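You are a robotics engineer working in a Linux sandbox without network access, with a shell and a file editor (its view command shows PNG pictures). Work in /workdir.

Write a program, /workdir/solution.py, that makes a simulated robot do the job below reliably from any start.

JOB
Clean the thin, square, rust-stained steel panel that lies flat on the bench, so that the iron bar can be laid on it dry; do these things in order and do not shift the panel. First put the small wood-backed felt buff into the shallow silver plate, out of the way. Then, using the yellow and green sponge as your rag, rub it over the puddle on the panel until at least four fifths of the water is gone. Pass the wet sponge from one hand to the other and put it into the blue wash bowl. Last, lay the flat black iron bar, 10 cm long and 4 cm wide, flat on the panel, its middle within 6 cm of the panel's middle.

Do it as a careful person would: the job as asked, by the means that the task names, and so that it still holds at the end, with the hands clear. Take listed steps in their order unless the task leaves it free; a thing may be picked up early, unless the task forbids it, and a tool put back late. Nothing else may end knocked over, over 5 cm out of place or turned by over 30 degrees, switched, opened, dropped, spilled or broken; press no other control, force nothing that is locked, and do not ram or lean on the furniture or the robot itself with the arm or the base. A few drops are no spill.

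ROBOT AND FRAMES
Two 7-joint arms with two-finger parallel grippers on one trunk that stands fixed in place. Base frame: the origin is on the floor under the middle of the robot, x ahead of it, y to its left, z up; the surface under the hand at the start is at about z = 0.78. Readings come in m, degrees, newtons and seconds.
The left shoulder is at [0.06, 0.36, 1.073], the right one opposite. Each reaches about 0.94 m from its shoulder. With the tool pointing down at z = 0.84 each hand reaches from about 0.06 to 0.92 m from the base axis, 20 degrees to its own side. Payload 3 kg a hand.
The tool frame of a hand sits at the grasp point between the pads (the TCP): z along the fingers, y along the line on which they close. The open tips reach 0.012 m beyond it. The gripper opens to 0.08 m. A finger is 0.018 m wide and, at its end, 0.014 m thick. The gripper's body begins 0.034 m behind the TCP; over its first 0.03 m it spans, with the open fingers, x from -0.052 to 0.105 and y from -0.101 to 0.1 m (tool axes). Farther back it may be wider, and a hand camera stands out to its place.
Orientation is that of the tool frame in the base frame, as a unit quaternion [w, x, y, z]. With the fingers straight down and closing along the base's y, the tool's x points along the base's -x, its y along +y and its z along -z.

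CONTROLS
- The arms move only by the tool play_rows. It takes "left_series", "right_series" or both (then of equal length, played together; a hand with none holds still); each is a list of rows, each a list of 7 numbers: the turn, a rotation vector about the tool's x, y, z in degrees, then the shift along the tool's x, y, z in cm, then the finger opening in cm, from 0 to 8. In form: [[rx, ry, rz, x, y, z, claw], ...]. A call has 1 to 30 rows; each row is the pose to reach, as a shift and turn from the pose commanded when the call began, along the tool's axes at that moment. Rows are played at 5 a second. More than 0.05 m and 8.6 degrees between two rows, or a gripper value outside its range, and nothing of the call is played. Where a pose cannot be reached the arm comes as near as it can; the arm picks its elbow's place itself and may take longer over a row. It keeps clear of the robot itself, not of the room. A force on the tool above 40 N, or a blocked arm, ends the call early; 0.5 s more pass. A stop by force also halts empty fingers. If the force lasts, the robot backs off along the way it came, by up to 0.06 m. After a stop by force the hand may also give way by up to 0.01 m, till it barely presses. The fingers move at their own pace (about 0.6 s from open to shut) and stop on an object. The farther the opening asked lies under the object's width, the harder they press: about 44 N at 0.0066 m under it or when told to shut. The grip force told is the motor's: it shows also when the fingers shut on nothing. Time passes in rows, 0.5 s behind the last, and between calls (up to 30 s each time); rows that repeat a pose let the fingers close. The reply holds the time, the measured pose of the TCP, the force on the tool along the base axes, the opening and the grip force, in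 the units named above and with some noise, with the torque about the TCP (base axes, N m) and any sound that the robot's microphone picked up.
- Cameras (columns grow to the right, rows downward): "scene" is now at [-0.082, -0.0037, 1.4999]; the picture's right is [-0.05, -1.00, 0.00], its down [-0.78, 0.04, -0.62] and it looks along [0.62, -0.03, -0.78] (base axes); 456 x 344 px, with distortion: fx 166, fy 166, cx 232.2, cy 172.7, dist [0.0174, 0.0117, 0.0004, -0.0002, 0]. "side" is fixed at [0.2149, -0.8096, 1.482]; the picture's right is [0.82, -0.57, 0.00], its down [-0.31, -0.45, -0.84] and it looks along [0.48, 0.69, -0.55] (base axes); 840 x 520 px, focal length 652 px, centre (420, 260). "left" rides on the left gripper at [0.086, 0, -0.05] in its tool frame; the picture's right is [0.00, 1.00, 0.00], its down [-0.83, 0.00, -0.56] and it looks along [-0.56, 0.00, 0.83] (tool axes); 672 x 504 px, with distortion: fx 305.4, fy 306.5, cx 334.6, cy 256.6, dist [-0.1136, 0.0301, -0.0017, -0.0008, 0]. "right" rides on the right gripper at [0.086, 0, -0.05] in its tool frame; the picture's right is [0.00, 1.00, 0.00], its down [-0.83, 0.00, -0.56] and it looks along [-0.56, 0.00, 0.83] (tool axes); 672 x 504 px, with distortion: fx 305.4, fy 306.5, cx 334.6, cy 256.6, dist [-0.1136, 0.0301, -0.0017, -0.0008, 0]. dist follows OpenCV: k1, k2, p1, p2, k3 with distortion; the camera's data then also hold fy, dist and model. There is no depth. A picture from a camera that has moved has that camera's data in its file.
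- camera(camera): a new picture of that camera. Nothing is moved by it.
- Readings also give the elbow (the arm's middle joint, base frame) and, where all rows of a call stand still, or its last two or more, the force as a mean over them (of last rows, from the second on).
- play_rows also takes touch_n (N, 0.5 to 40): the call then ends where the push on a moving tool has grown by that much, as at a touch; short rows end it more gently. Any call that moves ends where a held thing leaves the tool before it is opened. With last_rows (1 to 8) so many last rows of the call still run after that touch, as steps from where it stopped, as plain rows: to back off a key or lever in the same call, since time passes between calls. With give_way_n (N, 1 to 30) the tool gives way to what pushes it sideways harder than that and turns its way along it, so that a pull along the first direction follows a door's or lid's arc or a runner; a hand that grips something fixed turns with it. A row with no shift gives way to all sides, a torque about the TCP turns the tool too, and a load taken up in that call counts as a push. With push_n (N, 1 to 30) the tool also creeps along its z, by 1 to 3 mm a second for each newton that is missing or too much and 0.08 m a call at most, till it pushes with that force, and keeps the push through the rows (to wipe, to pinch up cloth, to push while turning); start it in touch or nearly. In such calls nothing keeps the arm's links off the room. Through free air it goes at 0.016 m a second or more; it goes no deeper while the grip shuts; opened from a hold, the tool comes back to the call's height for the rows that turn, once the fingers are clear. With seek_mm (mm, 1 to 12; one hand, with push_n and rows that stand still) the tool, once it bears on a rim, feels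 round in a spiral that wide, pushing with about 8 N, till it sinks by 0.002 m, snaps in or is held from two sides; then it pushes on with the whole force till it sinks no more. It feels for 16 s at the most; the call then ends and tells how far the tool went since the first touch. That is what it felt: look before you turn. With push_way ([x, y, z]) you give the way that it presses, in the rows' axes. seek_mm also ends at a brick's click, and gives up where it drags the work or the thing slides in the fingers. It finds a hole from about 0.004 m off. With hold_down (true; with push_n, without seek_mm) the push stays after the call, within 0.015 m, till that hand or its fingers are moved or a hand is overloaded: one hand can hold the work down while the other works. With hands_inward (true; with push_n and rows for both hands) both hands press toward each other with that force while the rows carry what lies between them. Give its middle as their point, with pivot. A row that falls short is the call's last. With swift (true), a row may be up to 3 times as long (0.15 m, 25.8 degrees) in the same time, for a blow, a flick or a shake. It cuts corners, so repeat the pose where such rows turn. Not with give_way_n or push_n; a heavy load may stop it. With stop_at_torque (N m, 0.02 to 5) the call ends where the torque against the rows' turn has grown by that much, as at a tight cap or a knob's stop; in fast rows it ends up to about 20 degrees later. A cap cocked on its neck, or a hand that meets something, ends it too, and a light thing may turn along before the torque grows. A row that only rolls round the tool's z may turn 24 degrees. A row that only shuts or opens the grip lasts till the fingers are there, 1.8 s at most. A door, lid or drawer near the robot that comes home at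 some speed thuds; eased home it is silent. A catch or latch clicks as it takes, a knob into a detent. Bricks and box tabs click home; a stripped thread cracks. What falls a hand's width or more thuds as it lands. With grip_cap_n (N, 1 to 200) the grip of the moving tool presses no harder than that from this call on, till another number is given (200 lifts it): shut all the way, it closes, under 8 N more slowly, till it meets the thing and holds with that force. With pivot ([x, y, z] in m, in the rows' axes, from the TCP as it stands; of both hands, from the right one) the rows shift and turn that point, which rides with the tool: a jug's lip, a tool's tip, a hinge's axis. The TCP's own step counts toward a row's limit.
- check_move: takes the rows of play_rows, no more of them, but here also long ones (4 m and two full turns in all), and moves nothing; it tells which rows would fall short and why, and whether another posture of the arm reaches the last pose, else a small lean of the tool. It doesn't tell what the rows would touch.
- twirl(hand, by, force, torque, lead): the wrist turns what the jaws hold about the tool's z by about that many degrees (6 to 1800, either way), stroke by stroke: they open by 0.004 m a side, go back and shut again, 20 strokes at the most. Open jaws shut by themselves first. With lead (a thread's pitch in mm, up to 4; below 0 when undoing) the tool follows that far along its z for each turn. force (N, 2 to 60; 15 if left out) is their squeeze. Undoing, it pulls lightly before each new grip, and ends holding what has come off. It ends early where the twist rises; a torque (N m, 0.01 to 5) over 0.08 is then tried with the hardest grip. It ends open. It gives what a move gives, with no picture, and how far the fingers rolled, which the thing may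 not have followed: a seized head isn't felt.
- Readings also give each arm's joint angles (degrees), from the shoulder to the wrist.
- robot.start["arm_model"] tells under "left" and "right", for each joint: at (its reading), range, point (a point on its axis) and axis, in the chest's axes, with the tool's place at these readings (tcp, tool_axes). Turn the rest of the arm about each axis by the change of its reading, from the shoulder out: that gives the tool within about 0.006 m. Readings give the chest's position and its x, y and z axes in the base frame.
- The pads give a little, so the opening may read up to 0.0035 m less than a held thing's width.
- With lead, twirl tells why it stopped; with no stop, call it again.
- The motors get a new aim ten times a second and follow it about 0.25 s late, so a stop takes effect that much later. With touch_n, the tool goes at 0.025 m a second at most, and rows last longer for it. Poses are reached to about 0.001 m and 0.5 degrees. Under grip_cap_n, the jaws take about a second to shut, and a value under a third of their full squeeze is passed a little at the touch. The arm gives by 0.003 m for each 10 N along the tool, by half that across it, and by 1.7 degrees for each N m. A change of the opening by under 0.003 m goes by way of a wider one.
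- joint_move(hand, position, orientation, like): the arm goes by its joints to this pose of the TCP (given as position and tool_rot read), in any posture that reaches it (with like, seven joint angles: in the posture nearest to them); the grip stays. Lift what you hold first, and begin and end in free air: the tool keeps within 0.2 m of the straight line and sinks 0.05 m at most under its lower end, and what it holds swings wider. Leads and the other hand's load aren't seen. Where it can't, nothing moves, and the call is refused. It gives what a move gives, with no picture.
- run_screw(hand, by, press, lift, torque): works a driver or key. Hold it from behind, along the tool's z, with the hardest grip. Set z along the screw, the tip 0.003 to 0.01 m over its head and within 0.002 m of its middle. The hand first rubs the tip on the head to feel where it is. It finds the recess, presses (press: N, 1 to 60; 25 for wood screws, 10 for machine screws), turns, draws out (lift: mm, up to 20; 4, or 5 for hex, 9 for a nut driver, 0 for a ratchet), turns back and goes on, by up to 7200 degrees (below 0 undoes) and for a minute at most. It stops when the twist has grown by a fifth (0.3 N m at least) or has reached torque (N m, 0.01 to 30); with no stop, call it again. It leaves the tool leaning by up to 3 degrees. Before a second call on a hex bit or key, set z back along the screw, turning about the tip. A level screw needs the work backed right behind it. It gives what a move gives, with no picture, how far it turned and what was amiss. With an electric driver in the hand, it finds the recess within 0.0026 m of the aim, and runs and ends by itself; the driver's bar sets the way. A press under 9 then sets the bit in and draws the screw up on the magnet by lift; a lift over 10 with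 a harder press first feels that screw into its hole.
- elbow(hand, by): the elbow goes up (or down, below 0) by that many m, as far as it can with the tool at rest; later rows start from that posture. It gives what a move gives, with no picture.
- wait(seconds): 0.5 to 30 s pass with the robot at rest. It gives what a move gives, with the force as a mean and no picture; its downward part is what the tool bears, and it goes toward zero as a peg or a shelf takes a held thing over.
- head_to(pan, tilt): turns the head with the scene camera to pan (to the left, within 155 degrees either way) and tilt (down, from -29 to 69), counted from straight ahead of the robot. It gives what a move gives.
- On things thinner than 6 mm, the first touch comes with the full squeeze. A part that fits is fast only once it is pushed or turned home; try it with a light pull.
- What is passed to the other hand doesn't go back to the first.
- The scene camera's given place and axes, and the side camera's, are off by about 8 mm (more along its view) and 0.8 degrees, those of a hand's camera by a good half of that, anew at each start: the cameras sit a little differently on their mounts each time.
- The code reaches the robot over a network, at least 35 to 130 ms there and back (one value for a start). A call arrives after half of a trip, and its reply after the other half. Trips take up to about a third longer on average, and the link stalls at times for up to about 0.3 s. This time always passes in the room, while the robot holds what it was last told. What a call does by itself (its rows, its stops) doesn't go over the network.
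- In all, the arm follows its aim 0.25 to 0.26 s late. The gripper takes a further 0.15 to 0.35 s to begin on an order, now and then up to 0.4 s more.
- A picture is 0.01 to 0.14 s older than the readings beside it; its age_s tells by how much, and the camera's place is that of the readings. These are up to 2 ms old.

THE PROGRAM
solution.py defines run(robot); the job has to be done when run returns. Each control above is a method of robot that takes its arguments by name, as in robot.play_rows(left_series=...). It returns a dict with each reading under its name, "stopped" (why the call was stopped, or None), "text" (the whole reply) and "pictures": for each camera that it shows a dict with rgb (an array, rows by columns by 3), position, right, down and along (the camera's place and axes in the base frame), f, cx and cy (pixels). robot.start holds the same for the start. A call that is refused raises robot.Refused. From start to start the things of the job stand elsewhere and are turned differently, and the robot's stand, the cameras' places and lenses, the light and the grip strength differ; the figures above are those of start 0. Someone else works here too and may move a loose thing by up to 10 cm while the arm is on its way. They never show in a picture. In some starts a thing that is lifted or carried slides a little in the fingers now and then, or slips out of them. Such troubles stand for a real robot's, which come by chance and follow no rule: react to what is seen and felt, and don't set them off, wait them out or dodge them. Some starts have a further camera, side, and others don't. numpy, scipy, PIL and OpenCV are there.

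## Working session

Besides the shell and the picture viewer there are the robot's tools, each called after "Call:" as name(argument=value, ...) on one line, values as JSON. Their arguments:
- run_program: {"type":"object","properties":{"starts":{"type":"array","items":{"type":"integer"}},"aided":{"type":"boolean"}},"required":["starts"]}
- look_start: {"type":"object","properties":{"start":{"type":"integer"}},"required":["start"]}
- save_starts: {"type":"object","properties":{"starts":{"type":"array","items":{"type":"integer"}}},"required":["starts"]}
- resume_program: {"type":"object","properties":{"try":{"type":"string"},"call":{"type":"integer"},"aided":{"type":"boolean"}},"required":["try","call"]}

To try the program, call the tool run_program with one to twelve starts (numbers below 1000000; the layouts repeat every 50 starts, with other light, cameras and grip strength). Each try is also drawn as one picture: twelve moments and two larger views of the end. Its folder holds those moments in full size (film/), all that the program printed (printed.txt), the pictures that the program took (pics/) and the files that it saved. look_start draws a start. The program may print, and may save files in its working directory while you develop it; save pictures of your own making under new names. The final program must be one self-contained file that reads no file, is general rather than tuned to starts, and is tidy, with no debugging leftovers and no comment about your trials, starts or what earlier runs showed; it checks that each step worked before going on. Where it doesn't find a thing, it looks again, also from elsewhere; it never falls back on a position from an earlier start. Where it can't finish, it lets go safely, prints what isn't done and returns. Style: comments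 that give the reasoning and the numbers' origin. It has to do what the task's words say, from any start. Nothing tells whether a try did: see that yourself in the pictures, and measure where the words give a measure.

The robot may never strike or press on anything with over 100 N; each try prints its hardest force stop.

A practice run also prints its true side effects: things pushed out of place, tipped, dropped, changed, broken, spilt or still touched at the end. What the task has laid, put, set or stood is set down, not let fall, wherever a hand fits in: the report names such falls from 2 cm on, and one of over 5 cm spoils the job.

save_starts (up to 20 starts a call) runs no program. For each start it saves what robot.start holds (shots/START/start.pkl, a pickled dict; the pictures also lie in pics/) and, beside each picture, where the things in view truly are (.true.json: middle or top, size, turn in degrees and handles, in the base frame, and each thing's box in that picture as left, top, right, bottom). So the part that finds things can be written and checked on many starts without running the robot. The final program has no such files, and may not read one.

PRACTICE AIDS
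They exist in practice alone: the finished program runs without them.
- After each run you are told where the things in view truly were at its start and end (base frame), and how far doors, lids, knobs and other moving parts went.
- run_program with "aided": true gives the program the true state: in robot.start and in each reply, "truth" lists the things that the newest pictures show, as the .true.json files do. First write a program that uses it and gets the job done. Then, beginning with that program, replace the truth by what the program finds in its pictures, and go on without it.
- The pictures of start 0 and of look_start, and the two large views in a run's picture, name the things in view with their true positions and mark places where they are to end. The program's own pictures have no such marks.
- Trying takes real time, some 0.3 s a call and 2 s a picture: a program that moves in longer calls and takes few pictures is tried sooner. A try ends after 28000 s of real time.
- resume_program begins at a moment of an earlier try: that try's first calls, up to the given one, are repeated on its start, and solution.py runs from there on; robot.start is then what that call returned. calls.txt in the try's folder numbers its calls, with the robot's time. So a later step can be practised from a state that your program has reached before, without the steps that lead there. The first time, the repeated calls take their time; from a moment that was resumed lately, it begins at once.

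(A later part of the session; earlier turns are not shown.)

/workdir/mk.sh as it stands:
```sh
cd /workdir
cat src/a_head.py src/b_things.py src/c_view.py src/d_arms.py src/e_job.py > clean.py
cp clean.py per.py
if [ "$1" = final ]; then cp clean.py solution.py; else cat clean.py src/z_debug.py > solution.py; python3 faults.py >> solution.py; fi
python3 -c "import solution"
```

```bash
cd /workdir && cat src/e_job.py
```

```text
# ---------------------------------------------------------------- the job

SAFE_Z = BENCH_Z + 0.15     # an empty hand passes over the bowl, the tallest of the things, at 0.09
LIFT = 0.045                # loads travel this low, so that one that slips does not fall far
SURE = 0.8                  # clutter, wood and shadows match an outline less well than this
ATTEMPTS = 6

# (x, outward y, z, yaw) to look from.  The first is the hand's place of rest: out of the other
# hand's way, and the two cameras together see the whole work area.
LOOKOUTS = ((0.38, 0.30, 1.20, 0), (0.46, 0.16, 1.08, 0), (0.50, 0.42, 1.08, 0), (0.62, 0.22, 1.15, 20))

# The hands meet above the bench's front, nearly face to face, with their cameras on top.
MEETING = np.array([0.46, 0.05, BENCH_Z + 0.16])
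SLANT = 25      # by this much they miss facing each other; the sponge then hangs at that slant


def lookout(hand, number):
    x, y, z, yaw = LOOKOUTS[number]
    return Pose(np.array([x, y * SIDE[hand], z]), pointing_down(-yaw * SIDE[hand]))


@dataclass(frozen=True)
class Grasp:
    """A way to take a thing from above, relative to the thing."""
    yaw: float      # 0 or 180: the fingers shut across its width; 90 or 270: along its length
    lean: float
    offset: float   # how far its middle lies toward the camera from the TCP
    depth: float    # of the TCP under its top

    def plan(self, spot):
        """The hand's pose at the grasp, and how the thing will then lie in it."""
        shape = spot.shape
        rotation = pointing_down(spot.yaw + self.yaw, self.lean)
        # The tips stay 2.5 mm above the thing's foot.
        tips = TIP * np.cos(np.radians(self.lean)) + 0.009 * abs(np.sin(np.radians(self.lean)))
        z = max(spot.top - self.depth, shape.foot + tips + 0.0025)
        pose = Pose(spot.middle - self.offset * pointing_down(spot.yaw + self.yaw)[:, 0], rotation).at_height(z)
        sides = (shape.width, shape.length) if self.yaw % 180 else (shape.length, shape.width)
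        return pose, Hold(spot.kind, np.array([*sides, shape.height]),
                          rotation.T @ (spot.middle - pose.position), self.lean)


class Job:
    def __init__(self, robot):
        self.known = {}         # Kind -> Spot where it was last seen or held
        self.arms = Arms(robot, self.known)
        self.stood = set()      # kinds that were set down by hand since they were last taken
        self.first_water = 0    # square millimetres of water before any rubbing
        self.rubbed = False
        self.passed = False     # whether the right hand has had the sponge from the left

    # ---- looking

    def find(self, view, kind):
        """The thing's best match, or None.  Its other guises are tried unless its usual look is plain."""
        best = view.find(kind)
        for guise, host, margin in GUISES.get(kind, ()):
            if host in self.known and not (best and best.score > 0.93):
                spot = view.find(guise, self.known[host], margin)
                if spot and (not best or spot.score > best.score):
                    best = replace(spot, kind=kind)
        return best

    def survey(self, *needed):
        """Look over the bench with both hands, and from further places until the needed things are sure."""
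        for hand in HANDS:
            self.free(hand)
        ranks = {}
        for number, hand in itertools.product(range(len(LOOKOUTS)), HANDS):
            if number:
                if all(kind in ranks and self.known[kind].score >= SURE for kind in needed):
                    return
                self.travel(hand, lookout(hand, number))
            view = self.arms.view(hand)
            self.rest(hand)
            for kind in needed if number else KINDS:
                if spot := self.find(view, kind):
                    # Of two clear sightings the nearer is the more exact.
                    rank = min(spot.score, SURE + 0.08) - 0.1 * np.linalg.norm(spot.middle - view.eye)
                    if rank > ranks.get(kind, 0):
                        self.known[kind], ranks[kind] = spot, rank
        if unseen := [kind.name for kind in needed if kind not in ranks]:
            raise Trouble(f"nowhere to be seen: {', '.join(unseen)}")

    def glance(self, hand, kinds):
        """Look from where the hand is.  Returns those of the kinds that were not seen."""
        view = self.arms.view(hand)
        # The bowl is always kept up to date, as the tall obstacle.
        if BOWL not in kinds and (bowl := view.find(BOWL)) and bowl.score >= SURE:
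            self.known[BOWL] = bowl
        unseen = []
        for kind in kinds:
            spot = self.find(view, kind)
            # A weak match is believed only within the 0.1 by which a thing may have been moved.
            if spot and (spot.score >= SURE or spot.apart(self.known[kind]) < 0.12):
                self.known[kind] = spot
            else:
                unseen.append(kind)
        return unseen

    def look_for(self, hand, *kinds):
        """Look from here, then from higher up, then with the other hand."""
        if unseen := self.glance(hand, kinds):
            here = self.arms.pose(hand)
            higher = here.at_height(max(here.position[2] + 0.08, SAFE_Z + 0.06))
            if strain(hand, higher) < np.inf:
                self.arms.move(hand, higher)
            for viewer in (hand, OTHER[hand]):
                unseen = unseen and self.glance(viewer, unseen)
        if unseen:
            raise Trouble(f"the {unseen[0].name} is not where it was")
        return self.known[kinds[0]]

    # ---- planning

    def clearance(self, hand, pose, hold=None, ignore=()):
        """Room between the hand with its load and the things that stand up from the bench."""
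        parts = [BODY, HAND_CAMERA, *fingers(hold.size[1] if hold else OPEN)]
        points = pose.place(np.vstack(parts + ([hold.corners()] if hold else [])))
        skipped = {PANEL, *ignore, *(held.kind for held in (hold, *self.arms.holds.values()) if held)}
        return min((spot.clearance(points) for kind, spot in self.known.items() if kind not in skipped),
                   default=1.0)

    def cost(self, hand, pose, hold=None, ignore=()):
        """How unwelcome a pose is; infinite if it is out of reach or collides."""
        body = pose.place(np.vstack([BODY, HAND_CAMERA]))
        room = self.clearance(hand, pose, hold, ignore)
        # The boxes of the hand's model are about a centimetre too large at their corners.
        if room < -0.01 or body[:, 2].min() < BENCH_Z + 0.008:
            return np.inf
        # Clutter stands at the back of the bench: there the hand turns its thin side to it.
        return strain(hand, pose) + 60 * max(0.025 - room, 0) + 8 * max(body[:, 0].max() - 0.8, 0)

    def choose(self, hand, options):
        """Of (cost, pose, answer) triples, the answer of the cheapest that the arm can come down to."""
        for cost, pose, answer in sorted(options, key=lambda option: option[0])[:12]:
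            if cost < np.inf and self.arms.can_reach(hand, [pose.at_height(SAFE_Z), pose]):
                return answer
        raise OutOfReach(f"the {hand} hand cannot get there")

    def placings(self, hand, hold, place, ignore):
        """(cost, pose, yaw) for each way round to stand a held thing on the point place."""
        now = swing_and_yaw(hand, self.arms.pose(hand).rotation)[1]
        options = []
        for yaw in range(0, 360, 15):
            pose = hold.pose_for(place + hold.size[2] / 2 * UP, yaw)
            turning = abs(swing_and_yaw(hand, pose.rotation)[1] - now) / 180
            options.append((self.cost(hand, pose, hold, ignore) + 0.2 * turning, pose, yaw))
        return options

    def choose_grasp(self, hand, spot, place, ignore):
        """The best grasp that also lets this hand stand the thing on the point place (if given)."""
        # The sponge is held a little off its middle, to leave an end free for the other hand.
        offsets = {SPONGE: (0.008,), BAR: (0.0, 0.012, -0.012)}.get(spot.kind, (0.0,))
        yaws = (0, 180, 90, 270) if spot.shape.length < OPEN - 0.02 else (0, 180)
        # The pads take the top 2 cm; 6 mm less keeps the tips above the plate's rim, where that is near.
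        depths = (0.01, 0.004)
        options, onward = [], {}
        for yaw, lean, offset, depth in itertools.product(yaws, (0, 10, 18, -10, -20), offsets, depths):
            grasp = Grasp(yaw, lean, offset, depth)
            pose, hold = grasp.plan(spot)
            cost = (self.cost(hand, pose, ignore=(spot.kind,)) + abs(lean) / 40
                    + 0.25 * bool(yaw % 180) + 30 * abs(offset) + 45 * (depths[0] - depth))
            if place is not None and cost < np.inf:
                if lean not in onward:
                    onward[lean] = min(option[0] for option in self.placings(hand, hold, place, ignore))
                cost += onward[lean]
            options.append((cost, pose, grasp))
        return self.choose(hand, options)

    def free_place(self, hands, near):
        """A point on the bare front of the bench, near the given (x, y), that those hands reach."""
        held = {hold.kind for hold in self.arms.holds.values() if hold}

        def worth(place):
            if any(strain(hand, Pose(place + 0.02 * UP, pointing_down(0))) > 0.3 for hand in hands):
                return -np.inf
            # A thing needs 0.07 round its middle, and the hand's body 0.05 more next to the bowl.
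            room = min((spot.outside(place) - 0.05 * (kind is BOWL)
                        for kind, spot in self.known.items() if kind not in held), default=1.0)
            return 5 * min(room, 0.07) - np.linalg.norm(place[:2] - near)

        return max(box(np.arange(0.43, 0.66, 0.02), np.arange(-0.42, 0.43, 0.02), [BENCH_Z]), key=worth)

    # ---- moving

    def travel(self, hand, target):
        """Up, across above all the things, and down; small corrections go directly."""
        here, hold = self.arms.pose(hand), self.arms.holds[hand]
        # SAFE_Z allows for 0.03 that hangs under the TCP.
        height = SAFE_Z + (max(hold.corners()[:, 2].max() - 0.03, 0) if hold else 0)
        if np.linalg.norm((here.position - target.position)[:2]) > 0.025 or here.gap_to(target)[1] > 12:
            for pose in (here, target):
                if pose.position[2] < height - 0.01:
                    self.arms.move(hand, pose.at_height(height))
        self.arms.move(hand, target)

    def rest(self, hand):
        """Take an empty hand to its place of rest."""
        if not self.arms.holds[hand]:
            self.arms.release(hand)
            if self.arms.pose(hand).gap_to(lookout(hand, 0))[0] > 0.01:
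                self.travel(hand, lookout(hand, 0))
                self.arms.straighten(hand)

    def free(self, hand):
        """Stand any load on the bare bench, and take the hand to its place of rest."""
        if self.arms.holds[hand]:
            place = self.free_place([hand], self.arms.pose(hand).position[:2])
            self.set_down(hand, self.bring(hand, place))
        self.rest(hand)

    def carry(self, hand, target):
        """Carry a load low over the bench, round the things in the way or else over them."""
        here, hold = self.arms.pose(hand), self.arms.holds[hand]
        halfway = between(hand, here, target, [0.5])[0]
        across = np.cross(UP, target.position - here.position)
        across /= max(np.linalg.norm(across), 1e-6)
        needed = min(0.015, *(self.clearance(hand, pose, hold) - 0.002 for pose in (here, target)))
        for side in (0, 0.05, -0.05, 0.1, -0.1):
            stops = [halfway.shifted(side * across), target] if side else [target]
            way = [pose for start, end in zip([here, *stops], stops)
                   for pose in between(hand, start, end, np.linspace(0, 1, 12))]
            if all(self.clearance(hand, pose, hold) >= needed for pose in way) and (
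                    not side or stops[0].position[0] > 0.4 and strain(hand, stops[0]) < 1):
                for stop in stops:
                    self.arms.move(hand, stop)
                return
        self.travel(hand, target)

    def pick(self, hand, kind, place=None, ignore=()):
        """Take a thing and lift it.  It may be moved meanwhile, so it is seen last from just above."""
        spot, near = self.known[kind], False
        grasp = self.choose_grasp(hand, spot, place, ignore)
        for _ in range(8):
            pose, hold = grasp.plan(spot)
            self.travel(hand, pose.at_height(spot.top + TIP + 0.025 if near else SAFE_Z))
            seen = self.look_for(hand, kind)
            twist = (seen.yaw - spot.yaw + 90) % 180 - 90
            steady = seen.apart(spot) < 0.025 and abs(twist) < 12 and seen.shape == spot.shape
            spot = replace(seen, yaw=spot.yaw + twist)
            if steady and near:
                break
            if not steady:
                grasp = self.choose_grasp(hand, spot, place, ignore)
            near = steady
        else:
            raise Trouble(f"the {kind.name} is seen at another place each time")
        pose, hold = grasp.plan(spot)
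        self.straddle(hand, pose, spot.top)
        self.stood.discard(kind)
        self.arms.take(hand, hold)
        self.arms.move(hand, self.arms.pose(hand).shifted(LIFT * UP))

    def straddle(self, hand, pose, top):
        """Lower the open fingers round a thing whose top is at that height.

        The sponge leaves 8 mm a side, which the camera's error can use up.  So a finger
        that comes down on the thing is tried again a little to either side.
        """
        for aside in (0.0, 0.007, -0.007):
            aim = pose.shifted(aside * pose.rotation[:, 1])
            self.arms.move(hand, aim.at_height(top + TIP + 0.012))
            if not self.arms.feel(hand, aim, 3, gently=0.008):
                return
            here = self.arms.pose(hand)
            if here.position[2] < aim.position[2] + 0.004:      # that was the bench
                self.arms.move(hand, here.shifted(0.002 * UP))
                return
            self.arms.move(hand, here.at_height(top + TIP + 0.012))
        raise Trouble(f"a finger of the {hand} hand keeps coming down on something")

    def bring(self, hand, place, ignore=()):
        """Carry the load to above the point place.  Returns the pose that would stand it there."""
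        hold = self.arms.holds[hand]
        pose = self.choose(hand, [(cost, pose, pose) for cost, pose, _ in self.placings(hand, hold, place, ignore)])
        self.carry(hand, pose.shifted(LIFT * UP))
        return pose

    def bring_to(self, hand, kind, rise):
        """Carry the load to above a thing's middle, following the thing if it was moved meanwhile."""
        for _ in range(4):
            aim = self.known[kind]
            pose = self.bring(hand, np.r_[aim.middle[:2], BENCH_Z + rise], (kind,))
            seen = self.look_for(hand, kind)
            if seen.apart(aim) < 0.025:
                return pose.shifted(np.r_[(seen.middle - aim.middle)[:2], 0])
        raise Trouble(f"the {kind.name} is seen at another place each time")

    def set_down(self, hand, pose, force=3):
        """Lower the load until it bears, let go and rise.  It may sit higher or lower in the fingers by now."""
        hold = self.arms.holds[hand]
        self.arms.move(hand, pose.shifted(0.035 * UP))
        if not self.arms.feel(hand, pose.shifted(-0.012 * UP), force, gently=0.022):
            raise Trouble(f"nothing bears the {hold.kind.name} where it was to stand")
        # The fingers open only by a little at first, which keeps them off the plate's rim.
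        self.arms.release(hand, min(hold.size[1] + 0.025, OPEN))
        self.stood.add(hold.kind)
        self.arms.move(hand, self.arms.pose(hand).at_height(SAFE_Z))
        self.arms.release(hand)

    def fetch(self, hand, kind, place, ignore=()):
        """Pick a thing for the point place.  If it lies too far off, the other hand brings it nearer."""
        try:
            self.pick(hand, kind, place, ignore)
        except OutOfReach:
            if self.arms.holds[hand] or (kind is SPONGE and self.passed):
                raise
            self.rest(hand)
            helper = OTHER[hand]
            between_hands = self.free_place(HANDS, self.known[kind].middle[:2])
            self.pick(helper, kind, between_hands)
            self.set_down(helper, self.bring(helper, between_hands))
            self.survey(kind)
            self.pick(hand, kind, place, ignore)

    def lies_in(self, kind, holder, within):
        return self.known[kind].apart(self.known[holder]) < within

    # ---- the steps; each returns whether it has seen its aim reached

    def stow_buff(self):
        # The plate's flat floor is 0.09 across and 3 mm above the bench.
        within, floor = 0.035, 0.003
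        if not self.arms.holds["left"]:
            self.survey(BUFF, PLATE)
            # One that has merely fallen into the plate is taken up again and set down.
            if BUFF in self.stood and self.lies_in(BUFF, PLATE, within):
                return True
            self.fetch("left", BUFF, np.r_[self.known[PLATE].middle[:2], BENCH_Z + floor], (PLATE,))
        self.set_down("left", self.bring_to("left", PLATE, floor))
        self.look_for("left", PLATE, BUFF)
        return self.lies_in(BUFF, PLATE, within)

    def inspect_panel(self):
        """The puddles on the panel, seen from close by with the right hand's camera."""
        if self.arms.holds["left"]:
            self.bring("left", self.free_place(["left"], (0.48, self.known[PANEL].middle[1] + 0.32)))
        for shift in ((-0.07, -0.08, 0.26), (-0.1, -0.12, 0.34), (-0.03, -0.02, 0.36)):
            self.travel("right", Pose(self.known[PANEL].middle + shift, pointing_down(0)))
            view = self.arms.view("right")
            if panel := view.find(PANEL):
                self.known[PANEL] = panel
                if (puddles := view.water(panel)) is not None:
                    self.rest("right")
                    return puddles
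        raise Trouble("the panel cannot be seen whole")

    def rub(self, wet):
        """Set the sponge on a puddle's middle and rub to and fro over all of it."""
        middle = np.r_[wet.mean(axis=0), self.known[PANEL].top]
        hold = self.arms.holds["left"]
        # The hand needs room and reach at the strokes' ends too.
        ends = box((-0.025, 0.025), (-0.025, 0.025), [0])
        pose = self.choose("left", [
            (cost + max(self.cost("left", pose.shifted(end), hold) for end in ends), pose, pose)
            for cost, pose, _ in self.placings("left", hold, middle, ())])
        # Strokes go the way the fingers shut, where they back the sponge and it cannot tip.
        stroke = pose.rotation[:, 1]
        lane = np.cross(UP, stroke)
        along, across = ((wet - middle[:2]) @ axis[:2] for axis in (stroke, lane))
        strokes = (min(along.min(), -0.02), max(along.max(), 0.02))
        # Lanes lie a third of the sponge's length apart at most, and it overhangs the outer ones.
        low, high = min(across.min() + 0.02, -0.008), max(across.max() - 0.02, 0.008)
        shifts = [offset * lane + end * stroke
                  for offset in np.linspace(low, high, int((high - low) / 0.03) + 2)
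                  for end in (*strokes, *strokes)]
        self.carry("left", pose.shifted(0.03 * UP))
        if not self.arms.feel("left", pose.shifted(-0.01 * UP), 2, gently=0.018):
            raise Trouble("the sponge did not meet the panel")
        # 3 N drags the 0.8 kg panel with less than the bench's friction holds.
        self.arms.slide("left", shifts, 3)
        self.rubbed = True
        self.arms.move("left", self.arms.pose("left").shifted(LIFT * UP))

    def dry_panel(self):
        if not self.arms.holds["left"]:
            self.survey(SPONGE, PANEL)
            self.fetch("left", SPONGE, self.known[PANEL].middle)
        for _ in range(4):
            puddles = self.inspect_panel()
            area = sum(map(len, puddles))
            if not self.rubbed:
                self.first_water = max(self.first_water, area)
            print(f"water on the panel: {area / 100:.1f} of {self.first_water / 100:.1f} cm2")
            # The task allows a fifth to stay; area is not quite volume, so a tenth is asked here.
            if self.rubbed and area <= 0.1 * self.first_water:
                return True
            # Where no water shows, the panel's middle is rubbed widely all the same.
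            self.rub(puddles[0] if puddles else
                     self.known[PANEL].middle[:2] + box((-0.05, 0.05), (-0.05, 0.05), [0])[:, :2])
        return False

    def sponge_in_hand(self):
        """How the sponge now lies in the left hand, from both cameras: it may have slid or tipped."""
        hold, pose = self.arms.holds["left"], self.arms.pose("left")
        views = [self.arms.view(hand, see_held=True) for hand in HANDS]
        maps = [view.maps(SPONGE.cue) for view in views]
        vertices = Shape(*hold.size, radius=0.008).vertices()

        def moved(p):
            return replace(hold, middle=hold.middle + (p[0], 0, p[1]), tilt=hold.tilt + p[2])

        def score(p):
            points = pose.place(vertices @ turn("y", moved(p).tilt).T + moved(p).middle)
            # From so near, a camera's 4 mm error shows: each gets that play, and the gap is doubled.
            merit = np.mean([max(view.merit(m, points + play * pose.rotation[:, 1], 2 * SPONGE.gap)
                                 for play in (-0.004, 0, 0.004)) for view, m in zip(views, maps)])
            return merit - 0.02 * np.sum(np.square(p / (0.02, 0.012, 25)))      # small slides are likelier

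        guesses = box(np.linspace(-0.024, 0.024, 7), (-0.008, 0, 0.008, 0.016), (-30, -15, 0, 15, 30))
        return moved(climb(score, max(guesses, key=score), (0.004, 0.004, 7)))

    def meet(self):
        """The right hand takes the sponge's free end from the far side, across the same two faces.

        The gripper is wider than the bowl.  Held by one end and slanting down, the sponge
        reaches the water while the gripper's body is still above the rim.
        """
        self.rest("right")
        giver = Pose(MEETING, turn("x", SLANT / 2 - 90) @ pointing_down(90))
        facing = giver.rotation @ turn("y", SLANT) @ np.diag([1.0, -1.0, -1.0])
        self.arms.move("left", self.arms.pose("left").at_height(MEETING[2]))
        self.arms.move("left", giver)

        def taker(hold):
            # 18 mm in from the end, 9 mm in from the far face, and clear of the left's 18 mm wide pads.
            point = hold.middle + turn("y", hold.tilt) @ (hold.size[0] / 2 - 0.018, 0, hold.size[2] / 2 - 0.009)
            point[0] = max(point[0], 0.029)
            return Pose(self.arms.pose("left").place(point), facing)

        self.arms.move("right", taker(self.arms.holds["left"]).shifted(-0.1 * facing[:, 2]))
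        hold = self.sponge_in_hand()
        pose = taker(hold)
        self.arms.move("right", pose.shifted(-0.035 * facing[:, 2]))
        if self.arms.feel("right", pose, 4, gently=0.0):
            raise Trouble("the right hand bumped into the sponge")
        giver = self.arms.pose("left")
        length = facing.T @ giver.rotation @ turn("y", hold.tilt)[:, 0]
        self.arms.take("right", replace(hold, middle=facing.T @ (giver.place(hold.middle) - pose.position),
                                        tilt=np.degrees(np.arctan2(-length[2], length[0]))))

    def pass_sponge(self):
        # Once the right hand has had the sponge, it never goes back to the left.
        if not (self.passed or self.arms.holds["right"]):
            if not self.arms.holds["left"]:
                self.survey(SPONGE)
                self.fetch("left", SPONGE, None)
            self.meet()
        self.arms.release("left")
        self.passed = True
        self.withdraw()
        return True

    def bowl_sponge(self):
        if not self.arms.holds["right"]:
            self.survey(SPONGE, BOWL)
            if self.lies_in(SPONGE, BOWL, 0.08):
                return True
            self.fetch("right", SPONGE, None)
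        hold = self.arms.holds["right"]

        def over(bowl, yaw):
            # The hand is upright and as low as it can be, its body 5 mm above the rim.
            rotation = pointing_down(yaw)
            return Pose(bowl.middle - rotation @ hold.middle, rotation).at_height(bowl.top - PALM + 0.005)

        for _ in range(4):
            aim = self.known[BOWL]
            yaw = self.choose("right", [(self.cost("right", over(aim, yaw), hold, (BOWL,)), over(aim, yaw), yaw)
                                        for yaw in range(0, 360, 15)])
            self.travel("right", over(aim, yaw).at_height(aim.top + 0.13))
            bowl = self.look_for("right", BOWL)
            if bowl.apart(aim) < 0.025:
                break
        else:
            raise Trouble("the bowl is seen at another place each time")
        pose = over(bowl, yaw)
        self.arms.move("right", pose.at_height(bowl.top + 0.06))
        self.arms.feel("right", pose, 3, gently=0.01)
        if self.arms.pose("right").place(hold.corners())[:, 2].min() > bowl.top - 0.03:
            raise Trouble("the sponge met something before it was down in the bowl")
        self.arms.release("right")
        self.arms.move("right", pose.at_height(bowl.top + 0.13))
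        self.look_for("right", BOWL, SPONGE)
        return self.lies_in(SPONGE, BOWL, 0.08)

    def lay_bar(self):
        within = 0.04       # the task's 0.06, less the cameras' error
        if not self.arms.holds["right"]:
            self.survey(BAR, PANEL)
            if BAR in self.stood and self.lies_in(BAR, PANEL, within):
                return True
            self.fetch("right", BAR, self.known[PANEL].middle)
        # 8 N is enough to turn a bar that has tipped in the fingers flat again before they open.
        self.set_down("right", self.bring("right", self.known[PANEL].middle), force=8)
        self.survey(BAR, PANEL)
        return self.lies_in(BAR, PANEL, within)

    def keep_in_place(self):
        """The job has to hold at the end: what the last survey shows well off its place is put back."""
        return ((self.lies_in(BUFF, PLATE, 0.08) or self.stow_buff())
                and (self.lies_in(SPONGE, BOWL, 0.12) or self.bowl_sponge()))

    # ---- troubles

    def withdraw(self):
        """Empty hands open, back out along their fingers and go to rest."""
        for hand in HANDS:
            if not self.arms.holds[hand]:
                self.arms.release(hand)
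                here = self.arms.pose(hand)
                if here.rotation[2, 2] > -0.7:      # it lies on its side, facing the other hand
                    self.arms.move(hand, here.shifted(-0.1 * here.rotation[:, 2]))
        for hand in HANDS:
            self.rest(hand)

    def recover(self, let_go):
        """Withdraw the empty hands.  With let_go, loads are stood on the bench as well."""
        try:
            self.withdraw()
            if let_go:
                for hand in HANDS:
                    self.free(hand)
        except Trouble as trouble:
            print(f"trouble: {trouble}")

    def attempt(self, step):
        for number in range(ATTEMPTS):
            try:
                if step():
                    return True
            except Trouble as trouble:
                print(f"trouble: {trouble}")
                # A grasp that has failed three times over is given up for a new one.
                self.recover(let_go=number % 3 == 2)
        return False


def run(robot):
    job = Job(robot)
    steps = [("put the buff into the plate", job.stow_buff),
             ("wipe up the puddle", job.dry_panel),
             ("pass the sponge to the other hand", job.pass_sponge),
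             ("put the sponge into the bowl", job.bowl_sponge),
             ("lay the bar on the panel", job.lay_bar),
             ("see that buff and sponge are still in place", job.keep_in_place)]
    while steps and job.attempt(steps[0][1]):
        print("done:", steps.pop(0)[0])
    job.recover(let_go=True)
    for name, _ in steps:
        print("NOT DONE:", name)
```

```bash
cd /workdir && sh mk.sh
```

```text
(no output)
```

Call:
run_program(starts=[3,5,6,8,10,12], aided=true)

```text
start 3: the program ran to its end; ended at 264 s after 129 calls; force stops 0; side effects: none; picture: runs/007_start3/film.png
truly, at the start (base frame, m): felt buff middle [0.7, -0.12, 0.798], turned -90.0 degrees; silver offering plate middle [0.739, 0.245, 0.788], turned 62.0 degrees; sponge middle [0.496, 0.364, 0.796]; wash bowl middle [0.65, -0.496, 0.825], turned -22.0 degrees; flat iron bar middle [0.361, -0.094, 0.787], turned -31.0 degrees; steel heat plate middle [0.62, -0.05, 0.781], turned -90.0 degrees; finished hollow crown middle [0.93, 0.36, 0.841], turned -90.0 degrees; scale tare button middle [0.644, 0.535, 0.799], slid to -0.0 (shut 0.0, open 0.002)
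truly, at the end (base frame, m): felt buff middle [0.736, 0.249, 0.802], turned 0.0 degrees; silver offering plate middle [0.739, 0.245, 0.788], turned 62.0 degrees; sponge middle [0.684, -0.515, 0.811]; wash bowl middle [0.65, -0.496, 0.825], turned -22.0 degrees; flat iron bar middle [0.614, -0.048, 0.788], turned -30.0 degrees; steel heat plate middle [0.62, -0.05, 0.781], turned -90.0 degrees
truly, parts that move: scale tare button slides from 0 (shut) to 2 (open) mm: -0 at the start, -0 to -0 on the way, -0 at the end; middle left upper drawer slides from 0 (shut) to 340 (open) mm: 0 at the start, 0 to 0 on the way, 0 at the end; middle left lower drawer slides from 0 (shut) to 340 (open) mm: 0 at the start, 0 to 0 on the way, 0 at the end; far left upper drawer slides from 0 (shut) to 340 (open) mm: 0 at the start, 0 to 0 on the way, 0 at the end; far left lower drawer slides from 0 (shut) to 340 (open) mm: 0 at the start, 0 to 0 on the way, 0 at the end
38.8 done: put the buff into the plate
69.3 water on the panel: 22.0 of 22.0 cm2
98.7 water on the panel: 0.0 of 22.0 cm2
98.7 done: wipe up the puddle
110.9 trouble: the sponge is not in the left hand
168.8 done: pass the sponge to the other hand
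185.0 done: put the sponge into the bowl
217.8 trouble: the bar is not in the right hand
261.5 done: lay the bar on the panel
261.5 done: see that buff and sponge are still in place

start 5: the program ran to its end; ended at 265 s after 129 calls; force stops 0; side effects: none; picture: runs/007_start5/film.png
truly, at the start (base frame, m): felt buff middle [0.65, -0.07, 0.798], turned -90.0 degrees; silver offering plate middle [0.53, 0.428, 0.788], turned 121.0 degrees; sponge middle [0.383, 0.227, 0.796]; wash bowl middle [0.551, -0.451, 0.825], turned 24.0 degrees; flat iron bar middle [0.344, -0.334, 0.787], turned 20.0 degrees; steel heat plate middle [0.57, 0.0, 0.781], turned -90.0 degrees; finished hollow crown middle [0.88, 0.41, 0.841], turned -90.0 degrees
truly, at the end (base frame, m): felt buff middle [0.528, 0.426, 0.802], turned -75.0 degrees; silver offering plate middle [0.53, 0.428, 0.788], turned 121.0 degrees; sponge middle [0.552, -0.457, 0.831]; wash bowl middle [0.551, -0.451, 0.825], turned 24.0 degrees; flat iron bar middle [0.57, -0.002, 0.788], turned 120.0 degrees; steel heat plate middle [0.57, 0.0, 0.781], turned -90.0 degrees
truly, parts that move: middle left upper drawer slides from 0 (shut) to 340 (open) mm: 0 at the start, 0 to 0 on the way, 0 at the end; middle left lower drawer slides from 0 (shut) to 340 (open) mm: 0 at the start, 0 to 0 on the way, 0 at the end; far left upper drawer slides from 0 (shut) to 340 (open) mm: 0 at the start, 0 to 0 on the way, 0 at the end; scale tare button slides from 0 (shut) to 2 (open) mm: -0 at the start, -0 to -0 on the way, -0 at the end; far left lower drawer slides from 0 (shut) to 340 (open) mm: 0 at the start, 0 to 0 on the way, 0 at the end; middle right upper drawer slides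 from 0 (shut) to 340 (open) mm: 0 at the start, 0 to 0 on the way, 0 at the end
31.8 trouble: the buff is not in the left hand
68.5 done: put the buff into the plate
98.5 water on the panel: 27.8 of 27.8 cm2
127.8 water on the panel: 0.0 of 27.8 cm2
127.8 done: wipe up the puddle
156.1 trouble: the sponge is not in the right hand
172.8 done: pass the sponge to the other hand
211.0 done: put the sponge into the bowl
256.4 done: lay the bar on the panel
256.4 done: see that buff and sponge are still in place

start 6: the program ran to its end; ended at 231 s after 115 calls; force stops 0; side effects: none; picture: runs/007_start6/film.png
truly, at the start (base frame, m): felt buff middle [0.7, -0.12, 0.798], turned -90.0 degrees; silver offering plate middle [0.736, 0.264, 0.788], turned -178.0 degrees; sponge middle [0.547, 0.259, 0.796]; wash bowl middle [0.642, -0.468, 0.825], turned 46.0 degrees; flat iron bar middle [0.401, -0.441, 0.787], turned 101.0 degrees; steel heat plate middle [0.62, -0.05, 0.781], turned -90.0 degrees
truly, at the end (base frame, m): felt buff middle [0.731, 0.266, 0.802], turned 0.0 degrees; silver offering plate middle [0.736, 0.264, 0.788], turned -178.0 degrees; sponge middle [0.64, -0.473, 0.811]; wash bowl middle [0.642, -0.468, 0.825], turned 46.0 degrees; flat iron bar middle [0.616, -0.062, 0.788], turned 104.0 degrees; steel heat plate middle [0.62, -0.05, 0.781], turned -90.0 degrees
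truly, parts that move: middle left upper drawer slides from 0 (shut) to 340 (open) mm: 0 at the start, 0 to 0 on the way, 0 at the end; middle left lower drawer slides from 0 (shut) to 340 (open) mm: 0 at the start, 0 to 0 on the way, 0 at the end; scale tare button slides from 0 (shut) to 2 (open) mm: -0 at the start, -0 to -0 on the way, -0 at the end; far left upper drawer slides from 0 (shut) to 340 (open) mm: 0 at the start, 0 to 0 on the way, 0 at the end; far left lower drawer slides from 0 (shut) to 340 (open) mm: 0 at the start, 0 to 0 on the way, 0 at the end; middle right upper drawer slides from 0 (shut) to 340 (open) mm: 0 at the start, 0 to 0 on the way, 0 at the end; middle right lower drawer slides from 0 (shut) to 340 (open) mm: 0 at the start, 0 to 0 on the way, 0 at the end
36.8 trouble: the buff is not in the left hand
76.6 done: put the buff into the plate
106.6 water on the panel: 21.5 of 21.5 cm2
136.2 water on the panel: 0.0 of 21.5 cm2
136.2 done: wipe up the puddle
167.7 done: pass the sponge to the other hand
184.1 done: put the sponge into the bowl
227.8 done: lay the bar on the panel
227.8 done: see that buff and sponge are still in place

start 8: the program ran to its end; ended at 195 s after 83 calls; force stops 0; side effects: none; picture: runs/007_start8/film.png
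truly, at the start (base frame, m): felt buff middle [0.7, -0.07, 0.798], turned -90.0 degrees; silver offering plate middle [0.724, 0.308, 0.788], turned 85.0 degrees; sponge middle [0.493, 0.285, 0.796]; wash bowl middle [0.628, -0.315, 0.825], turned 108.0 degrees; flat iron bar middle [0.429, -0.296, 0.787], turned -31.0 degrees; steel heat plate middle [0.62, 0.0, 0.781], turned -90.0 degrees; silver crown middle [0.951, -0.395, 0.875], turned -87.0 degrees; finished hollow crown middle [0.93, 0.41, 0.841], turned -90.0 degrees; tracing punch middle [0.966, -0.315, 0.851], turned -67.0 degrees; scale tare button middle [0.644, 0.585, 0.799], slid to -0.0 (shut 0.0, open 0.002); doming punch middle [0.85, -0.517, 0.785], turned -69.0 degrees
truly, at the end (base frame, m): felt buff middle [0.72, 0.309, 0.802], turned -15.0 degrees; silver offering plate middle [0.724, 0.308, 0.788], turned 85.0 degrees; sponge middle [0.622, -0.312, 0.811]; wash bowl middle [0.628, -0.315, 0.825], turned 108.0 degrees; flat iron bar middle [0.429, -0.296, 0.787], turned -31.0 degrees; steel heat plate middle [0.62, 0.0, 0.781], turned -90.0 degrees
truly, parts that move: scale tare button slides from 0 (shut) to 2 (open) mm: -0 at the start, -0 to -0 on the way, -0 at the end; middle left upper drawer slides from 0 (shut) to 340 (open) mm: 0 at the start, 0 to 0 on the way, 0 at the end; middle left lower drawer slides from 0 (shut) to 340 (open) mm: 0 at the start, 0 to 0 on the way, 0 at the end; far left upper drawer slides from 0 (shut) to 340 (open) mm: 0 at the start, 0 to 0 on the way, 0 at the end; far left lower drawer slides from 0 (shut) to 340 (open) mm: 0 at the start, 0 to 0 on the way, 0 at the end
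38.7 done: put the buff into the plate
70.3 water on the panel: 23.2 of 23.2 cm2
101.2 water on the panel: 0.0 of 23.2 cm2
101.2 done: wipe up the puddle
132.5 done: pass the sponge to the other hand
149.4 done: put the sponge into the bowl
154.0 trouble: the left hand cannot get there
154.0 trouble: the left hand cannot get there
154.0 trouble: the left hand cannot get there
154.0 trouble: the left hand cannot get there
154.0 trouble: the left hand cannot get there
154.0 trouble: the left hand cannot get there
154.0 NOT DONE: lay the bar on the panel
154.0 NOT DONE: see that buff and sponge are still in place

start 10: the program ran to its end; ended at 224 s after 108 calls; force stops 0; side effects: none; picture: runs/007_start10/film.png
truly, at the start (base frame, m): felt buff middle [0.7, -0.07, 0.798], turned -90.0 degrees; silver offering plate middle [0.627, 0.39, 0.788], turned 100.0 degrees; sponge middle [0.388, 0.376, 0.796]; wash bowl middle [0.644, -0.429, 0.825], turned -43.0 degrees; flat iron bar middle [0.497, -0.204, 0.787], turned -162.0 degrees; steel heat plate middle [0.62, 0.0, 0.781], turned -90.0 degrees
truly, at the end (base frame, m): felt buff middle [0.626, 0.39, 0.802], turned -30.0 degrees; silver offering plate middle [0.627, 0.39, 0.788], turned 100.0 degrees; sponge middle [0.651, -0.431, 0.81]; wash bowl middle [0.644, -0.429, 0.825], turned -43.0 degrees; flat iron bar middle [0.622, -0.004, 0.788], turned 150.0 degrees; steel heat plate middle [0.62, 0.0, 0.781], turned -90.0 degrees
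truly, parts that move: middle left upper drawer slides from 0 (shut) to 340 (open) mm: 0 at the start, 0 to 0 on the way, 0 at the end; middle left lower drawer slides from 0 (shut) to 340 (open) mm: 0 at the start, 0 to 0 on the way, 0 at the end; far left upper drawer slides from 0 (shut) to 340 (open) mm: 0 at the start, 0 to 0 on the way, 0 at the end; scale tare button slides from 0 (shut) to 2 (open) mm: -0 at the start, -0 to -0 on the way, -0 at the end; far left lower drawer slides from 0 (shut) to 340 (open) mm: 0 at the start, 0 to 0 on the way, 0 at the end
29.3 trouble: the buff is not in the left hand
65.8 done: put the buff into the plate
97.6 water on the panel: 24.5 of 24.5 cm2
128.3 water on the panel: 0.0 of 24.5 cm2
128.3 done: wipe up the puddle
160.6 done: pass the sponge to the other hand
177.4 done: put the sponge into the bowl
221.3 done: lay the bar on the panel
221.3 done: see that buff and sponge are still in place

start 12: the program ran to its end; ended at 199 s after 96 calls; force stops 0; side effects: none; picture: runs/007_start12/film.png
truly, at the start (base frame, m): felt buff middle [0.65, -0.07, 0.798], turned -90.0 degrees; silver offering plate middle [0.605, 0.389, 0.788], turned -83.0 degrees; sponge middle [0.374, 0.227, 0.796]; wash bowl middle [0.583, -0.345, 0.825], turned -81.0 degrees; flat iron bar middle [0.374, -0.279, 0.787], turned -75.0 degrees; steel heat plate middle [0.57, 0.0, 0.781], turned -90.0 degrees; finished hollow crown middle [0.88, 0.41, 0.841], turned -90.0 degrees
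truly, at the end (base frame, m): felt buff middle [0.601, 0.393, 0.802], turned -30.0 degrees; silver offering plate middle [0.605, 0.389, 0.788], turned -83.0 degrees; sponge middle [0.579, -0.347, 0.811]; wash bowl middle [0.583, -0.345, 0.825], turned -81.0 degrees; flat iron bar middle [0.569, -0.001, 0.788], turned -60.0 degrees; steel heat plate middle [0.57, 0.0, 0.781], turned -90.0 degrees
truly, parts that move: middle left upper drawer slides from 0 (shut) to 340 (open) mm: 0 at the start, 0 to 0 on the way, 0 at the end; middle left lower drawer slides from 0 (shut) to 340 (open) mm: 0 at the start, 0 to 0 on the way, 0 at the end; far left upper drawer slides from 0 (shut) to 340 (open) mm: 0 at the start, 0 to 0 on the way, 0 at the end; far left lower drawer slides from 0 (shut) to 340 (open) mm: 0 at the start, 0 to 0 on the way, 0 at the end; scale tare button slides from 0 (shut) to 2 (open) mm: -0 at the start, -0 to -0 on the way, -0 at the end
39.1 done: put the buff into the plate
72.9 water on the panel: 22.6 of 22.6 cm2
102.3 water on the panel: 0.0 of 22.6 cm2
102.3 done: wipe up the puddle
133.4 done: pass the sponge to the other hand
150.3 done: put the sponge into the bowl
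195.5 done: lay the bar on the panel
195.5 done: see that buff and sponge are still in place
```

```bash
cd /workdir && echo 8; tail -40 runs/007_start8/log.txt | cut -c1-260; echo; echo 6; head -50 runs/007_start6/log.txt | cut -c1-230
```

```text
8
   see#22 left bar [ 0.504 -0.07   0.787] yaw 91 sc 0.62 sh0 iron_on_steel d 0.63 ERR [ 75. 226.]
   see#23 right panel [0.623 0.014 0.781] yaw 1 sc 0.92 sh0 steel d 0.65 ERR [ 3. 14.]
   see#23 right buff [0.731 0.335 0.797] yaw 167 sc 0.94 sh0 wood d 0.89 ERR [11. 26.]
   see#23 right plate [0.729 0.322 0.788] yaw 0 sc 0.91 sh0 silver d 0.89 ERR [ 5. 14.]
   see#23 right bowl [ 0.63  -0.31   0.825] yaw 0 sc 0.99 sh0 bowl d 0.54 ERR [2. 5.]
   see#23 right sponge none
   see#23 right sponge [ 0.625 -0.304  0.812] yaw 14 sc 1.00 sh0 soaked_sponge d 0.55 ERR [3. 8.]
   see#23 right bar [ 0.431 -0.292  0.787] yaw 61 sc 1.00 sh0 iron d 0.48 ERR [2. 4.]
>>> trouble: the left hand cannot get there
   see#24 left panel [0.617 0.002 0.781] yaw 0 sc 1.00 sh0 steel d 0.64 ERR [-3.  2.]
   see#24 left buff [0.719 0.31  0.797] yaw 162 sc 0.85 sh0 wood d 0.62 ERR [-1.  1.]
   see#24 left plate [0.714 0.307 0.788] yaw 0 sc 1.00 sh0 silver d 0.63 ERR [-10.  -1.]
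   see#24 left sponge none
   see#24 left sponge [ 0.626 -0.312  0.812] yaw 23 sc 0.84 sh0 soaked_sponge d 0.82 ERR [4. 0.]
   see#24 left bar none
   see#25 right panel [0.623 0.014 0.781] yaw 1 sc 0.92 sh0 steel d 0.65 ERR [ 3. 14.]
   see#25 right buff [0.731 0.335 0.797] yaw 168 sc 0.94 sh0 wood d 0.89 ERR [11. 26.]
   see#25 right plate [0.73  0.322 0.788] yaw 0 sc 0.91 sh0 silver d 0.89 ERR [ 6. 14.]
   see#25 right bowl [ 0.632 -0.307  0.825] yaw 0 sc 0.99 sh0 bowl d 0.54 ERR [4. 8.]
   see#25 right sponge none
   see#25 right sponge [ 0.625 -0.304  0.812] yaw 14 sc 1.00 sh0 soaked_sponge d 0.55 ERR [3. 8.]
   see#25 right bar [ 0.431 -0.292  0.787] yaw 61 sc 1.00 sh0 iron d 0.48 ERR [2. 4.]
>>> trouble: the left hand cannot get there
   see#26 left panel [0.617 0.002 0.781] yaw 0 sc 1.00 sh0 steel d 0.64 ERR [-3.  2.]
   see#26 left buff [0.719 0.308 0.797] yaw 167 sc 0.84 sh0 wood d 0.62 ERR [-1. -1.]
   see#26 left plate [0.715 0.307 0.788] yaw 0 sc 1.00 sh0 silver d 0.63 ERR [-9. -1.]
   see#26 left sponge none
   see#26 left sponge [ 0.625 -0.311  0.812] yaw 25 sc 0.85 sh0 soaked_sponge d 0.82 ERR [3. 1.]
   see#26 left bar none
   see#27 right panel [0.623 0.014 0.781] yaw 1 sc 0.92 sh0 steel d 0.65 ERR [ 3. 14.]
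   see#27 right buff none
   see#27 right buff [0.668 0.256 0.797] yaw 154 sc 0.75 sh0 felt d 0.81 ERR [-52. -53.]
   see#27 right plate [0.729 0.322 0.788] yaw 0 sc 0.91 sh0 silver d 0.89 ERR [ 5. 14.]
   see#27 right bowl [ 0.633 -0.31   0.825] yaw 0 sc 0.98 sh0 bowl d 0.54 ERR [5. 5.]
   see#27 right sponge none
   see#27 right sponge [ 0.625 -0.304  0.812] yaw 14 sc 1.00 sh0 soaked_sponge d 0.55 ERR [3. 8.]
   see#27 right bar [ 0.431 -0.292  0.787] yaw 61 sc 1.00 sh0 iron d 0.48 ERR [2. 4.]
>>> trouble: the left hand cannot get there
>>> NOT DONE: lay the bar on the panel
>>> NOT DONE: see that buff and sponge are still in place

6
2.8 left n11 [] [0.3806, 0.3012, 1.1999] F[0.7, -0.3, -0.1] w0.08 g0.0 j[13, -42, -2, 138, -1, 84, 12] e[-0.09, 0.4, 1.36]  
5.2 right n9 [] [0.3798, -0.2997, 1.1997] F[0.2, 0.3, -0.5] w0.0799 g0.1 j[3, -43, 5, 138, 4, 85, 7] e[-0.1, -0.36, 1.36]  
   see#0 left panel [ 0.614 -0.053  0.781] yaw -1 sc 0.91 sh0 steel d 0.67 ERR [-6. -3.]
   see#0 left buff [ 0.697 -0.125  0.797] yaw 89 sc 0.96 sh0 wood d 0.74 ERR [-3. -5.]
   see#0 left plate [0.729 0.262 0.788] yaw 0 sc 1.00 sh0 silver d 0.64 ERR [-7. -2.]
   see#0 left sponge [0.545 0.258 0.796] yaw 126 sc 0.99 sh0 sponge d 0.52 ERR [-2. -1.]
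   see#0 left bar none
   see#1 right panel [ 0.621 -0.059  0.781] yaw -1 sc 0.92 sh0 steel d 0.62 ERR [ 1. -9.]
   see#1 right buff [ 0.704 -0.127  0.797] yaw 87 sc 0.96 sh0 wood d 0.64 ERR [ 4. -7.]
   see#1 right plate [0.735 0.244 0.788] yaw 0 sc 0.99 sh0 silver d 0.84 ERR [ -1. -20.]
   see#1 right bowl [ 0.642 -0.47   0.825] yaw 0 sc 0.90 sh0 bowl d 0.57 ERR [-0. -2.]
   see#1 right sponge [0.553 0.248 0.796] yaw 124 sc 0.98 sh0 sponge d 0.76 ERR [  6. -11.]
   see#1 right bar [ 0.404 -0.446  0.787] yaw 10 sc 1.00 sh0 iron d 0.50 ERR [ 3. -5.]
   check every row is in reach
13.6 left n23 [] [0.7033, -0.1281, 0.9305] F[0.5, 0.0, 0.3] w0.08 g0.0 j[30, 57, 10, 52, 0, 65, -58] e[0.32, 0.19, 1.17]  
   see#2 left bowl [ 0.644 -0.478  0.825] yaw 0 sc 0.89 sh0 bowl d 0.47 ERR [  2. -10.]
   see#2 left buff [ 0.702 -0.123  0.797] yaw 91 sc 0.99 sh0 wood d 0.19 ERR [ 2. -3.]
15.7 left n5 [] [0.7029, -0.1233, 0.8503] F[-0.5, 0.1, 0.0] w0.08 g0.1 j[30, 62, 9, 56, 0, 57, -55] e[0.33, 0.19, 1.15]  
   see#3 left buff [ 0.734 -0.051  0.797] yaw 268 sc 0.81 sh0 wood d 0.10 ERR [ 4. -4.]
   check every row is in reach
18.7 left n5 [] [0.7014, -0.1245, 0.9304] F[-0.5, -0.5, 0.2] w0.08 g0.1 j[30, 56, 10, 55, 0, 64, -54] e[0.32, 0.19, 1.18]  
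23.2 left n20 [] [0.7344, -0.0504, 0.9305] F[-0.3, -0.6, 0.1] w0.08 g0.0 j[41, 50, -14, 68, 6, 55, 28] e[0.29, 0.18, 1.21]  
   see#4 left buff [ 0.732 -0.045  0.797] yaw 89 sc 1.00 sh0 wood d 0.19 ERR [2. 2.]
25.2 left n5 [] [0.7309, -0.0451, 0.8509] F[-0.2, 1.3, 0.5] w0.08 g0.1 j[41, 54, -13, 72, 7, 46, 29] e[0.3, 0.17, 1.19]  
   see#5 left buff [ 0.736 -0.045  0.797] yaw 269 sc 0.99 sh0 wood d 0.13 ERR [6. 2.]
26.9 left n3 [] [0.736, -0.0459, 0.8376] F[0.1, -0.3, 0.7] w0.08 g0.1 j[40, 57, -12, 69, 7, 47, 29] e[0.31, 0.17, 1.18]  
29.4 left n10 [('touch_n', 3)] [0.7356, -0.0439, 0.8041] F[0.3, -0.5, -1.0] w0.08 g0.1 j[40, 60, -12, 68, 7, 44, 29] e[0.31, 0.17, 1.16]  
31.9 left n3 [] [0.7354, -0.0442, 0.804] F[-0.9, 0.0, 0.7] w0.0515 g37.9 j[40, 60, -12, 68, 7, 44, 28] e[0.31, 0.17, 1.16]  
33.5 left n5 [] [0.7353, -0.0445, 0.8488] F[0.9, 0.1, -0.3] w0.0515 g37.5 j[40, 56, -12, 70, 6, 47, 29] e[0.31, 0.18, 1.19]  
   check every row is in reach
36.8 left n17 [] [0.7283, 0.2059, 0.8526] F[-0.2, 1.5, 0.5] w0.0001 g29.4 j[26, 37, -13, 104, 10, 31, 8] e[0.3, 0.27, 1.28] stopped in row 13 (left hand): the held thing left the tool; the commanded pose is now the measured one 
>>> trouble: the buff is not in the left hand
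38.3 left n2 [] [0.7286, 0.2033, 0.8525] F[0.6, -0.2, 1.4] w0.0794 g0.1 j[26, 37, -13, 103, 10, 31, 8] e[0.3, 0.27, 1.28]  
39.9 left n5 [] [0.7284, 0.2029, 0.9305] F[-1.1, 0.0, -0.3] w0.0794 g0.0 j[27, 29, -15, 103, 7, 39, 9] e[0.27, 0.28, 1.31]  
44.1 left n18 [] [0.3793, 0.3023, 1.1991] F[-0.5, 0.0, 0.2] w0.0794 g0.1 j[27, -44, -12, 138, -8, 85, 19] e[-0.07, 0.45, 1.36]  
   see#6 left panel [ 0.614 -0.053  0.781] yaw -1 sc 1.00 sh0 steel d 0.67 ERR [-6. -3.]
   see#6 left buff [0.739 0.149 0.797] yaw 82 sc 0.97 sh0 wood d 0.65 ERR [-3. -1.]
   see#6 left plate [0.73  0.262 0.788] yaw 0 sc 1.00 sh0 silver d 0.64 ERR [-6. -2.]
   see#6 left sponge [0.545 0.258 0.796] yaw 124 sc 0.99 sh0 sponge d 0.52 ERR [-2. -1.]
   see#6 left bar none
   see#7 right panel [ 0.621 -0.059  0.781] yaw -1 sc 0.99 sh0 steel d 0.62 ERR [ 1. -9.]
   see#7 right buff [0.744 0.137 0.797] yaw 264 sc 0.92 sh0 wood d 0.77 ERR [  2. -13.]
   see#7 right buff [0.69  0.063 0.797] yaw 180 sc 0.65 sh0 felt d 0.70 ERR [-52. -87.]
   see#7 right plate [0.734 0.248 0.788] yaw 0 sc 0.91 sh0 silver d 0.84 ERR [ -2. -16.]
   see#7 right bowl [ 0.64  -0.47   0.825] yaw 0 sc 0.91 sh0 bowl d 0.57 ERR [-2. -2.]
   see#7 right sponge [0.553 0.249 0.796] yaw 126 sc 0.98 sh0 sponge d 0.76 ERR [  6. -10.]
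   see#7 right bar [ 0.404 -0.446  0.787] yaw 11 sc 1.00 sh0 iron d 0.50 ERR [ 3. -5.]
   check every row is in reach
53.0 left n22 [] [0.7384, 0.1495, 0.927] F[0.0, -0.5, 0.0] w0.0794 g0.0 j[31, 38, -17, 86, 12, 58, -87] e[0.29, 0.25, 1.27]  
   see#8 left buff [0.743 0.148 0.797] yaw 86 sc 1.00 sh0 wood d 0.20 ERR [ 1. -2.]
```

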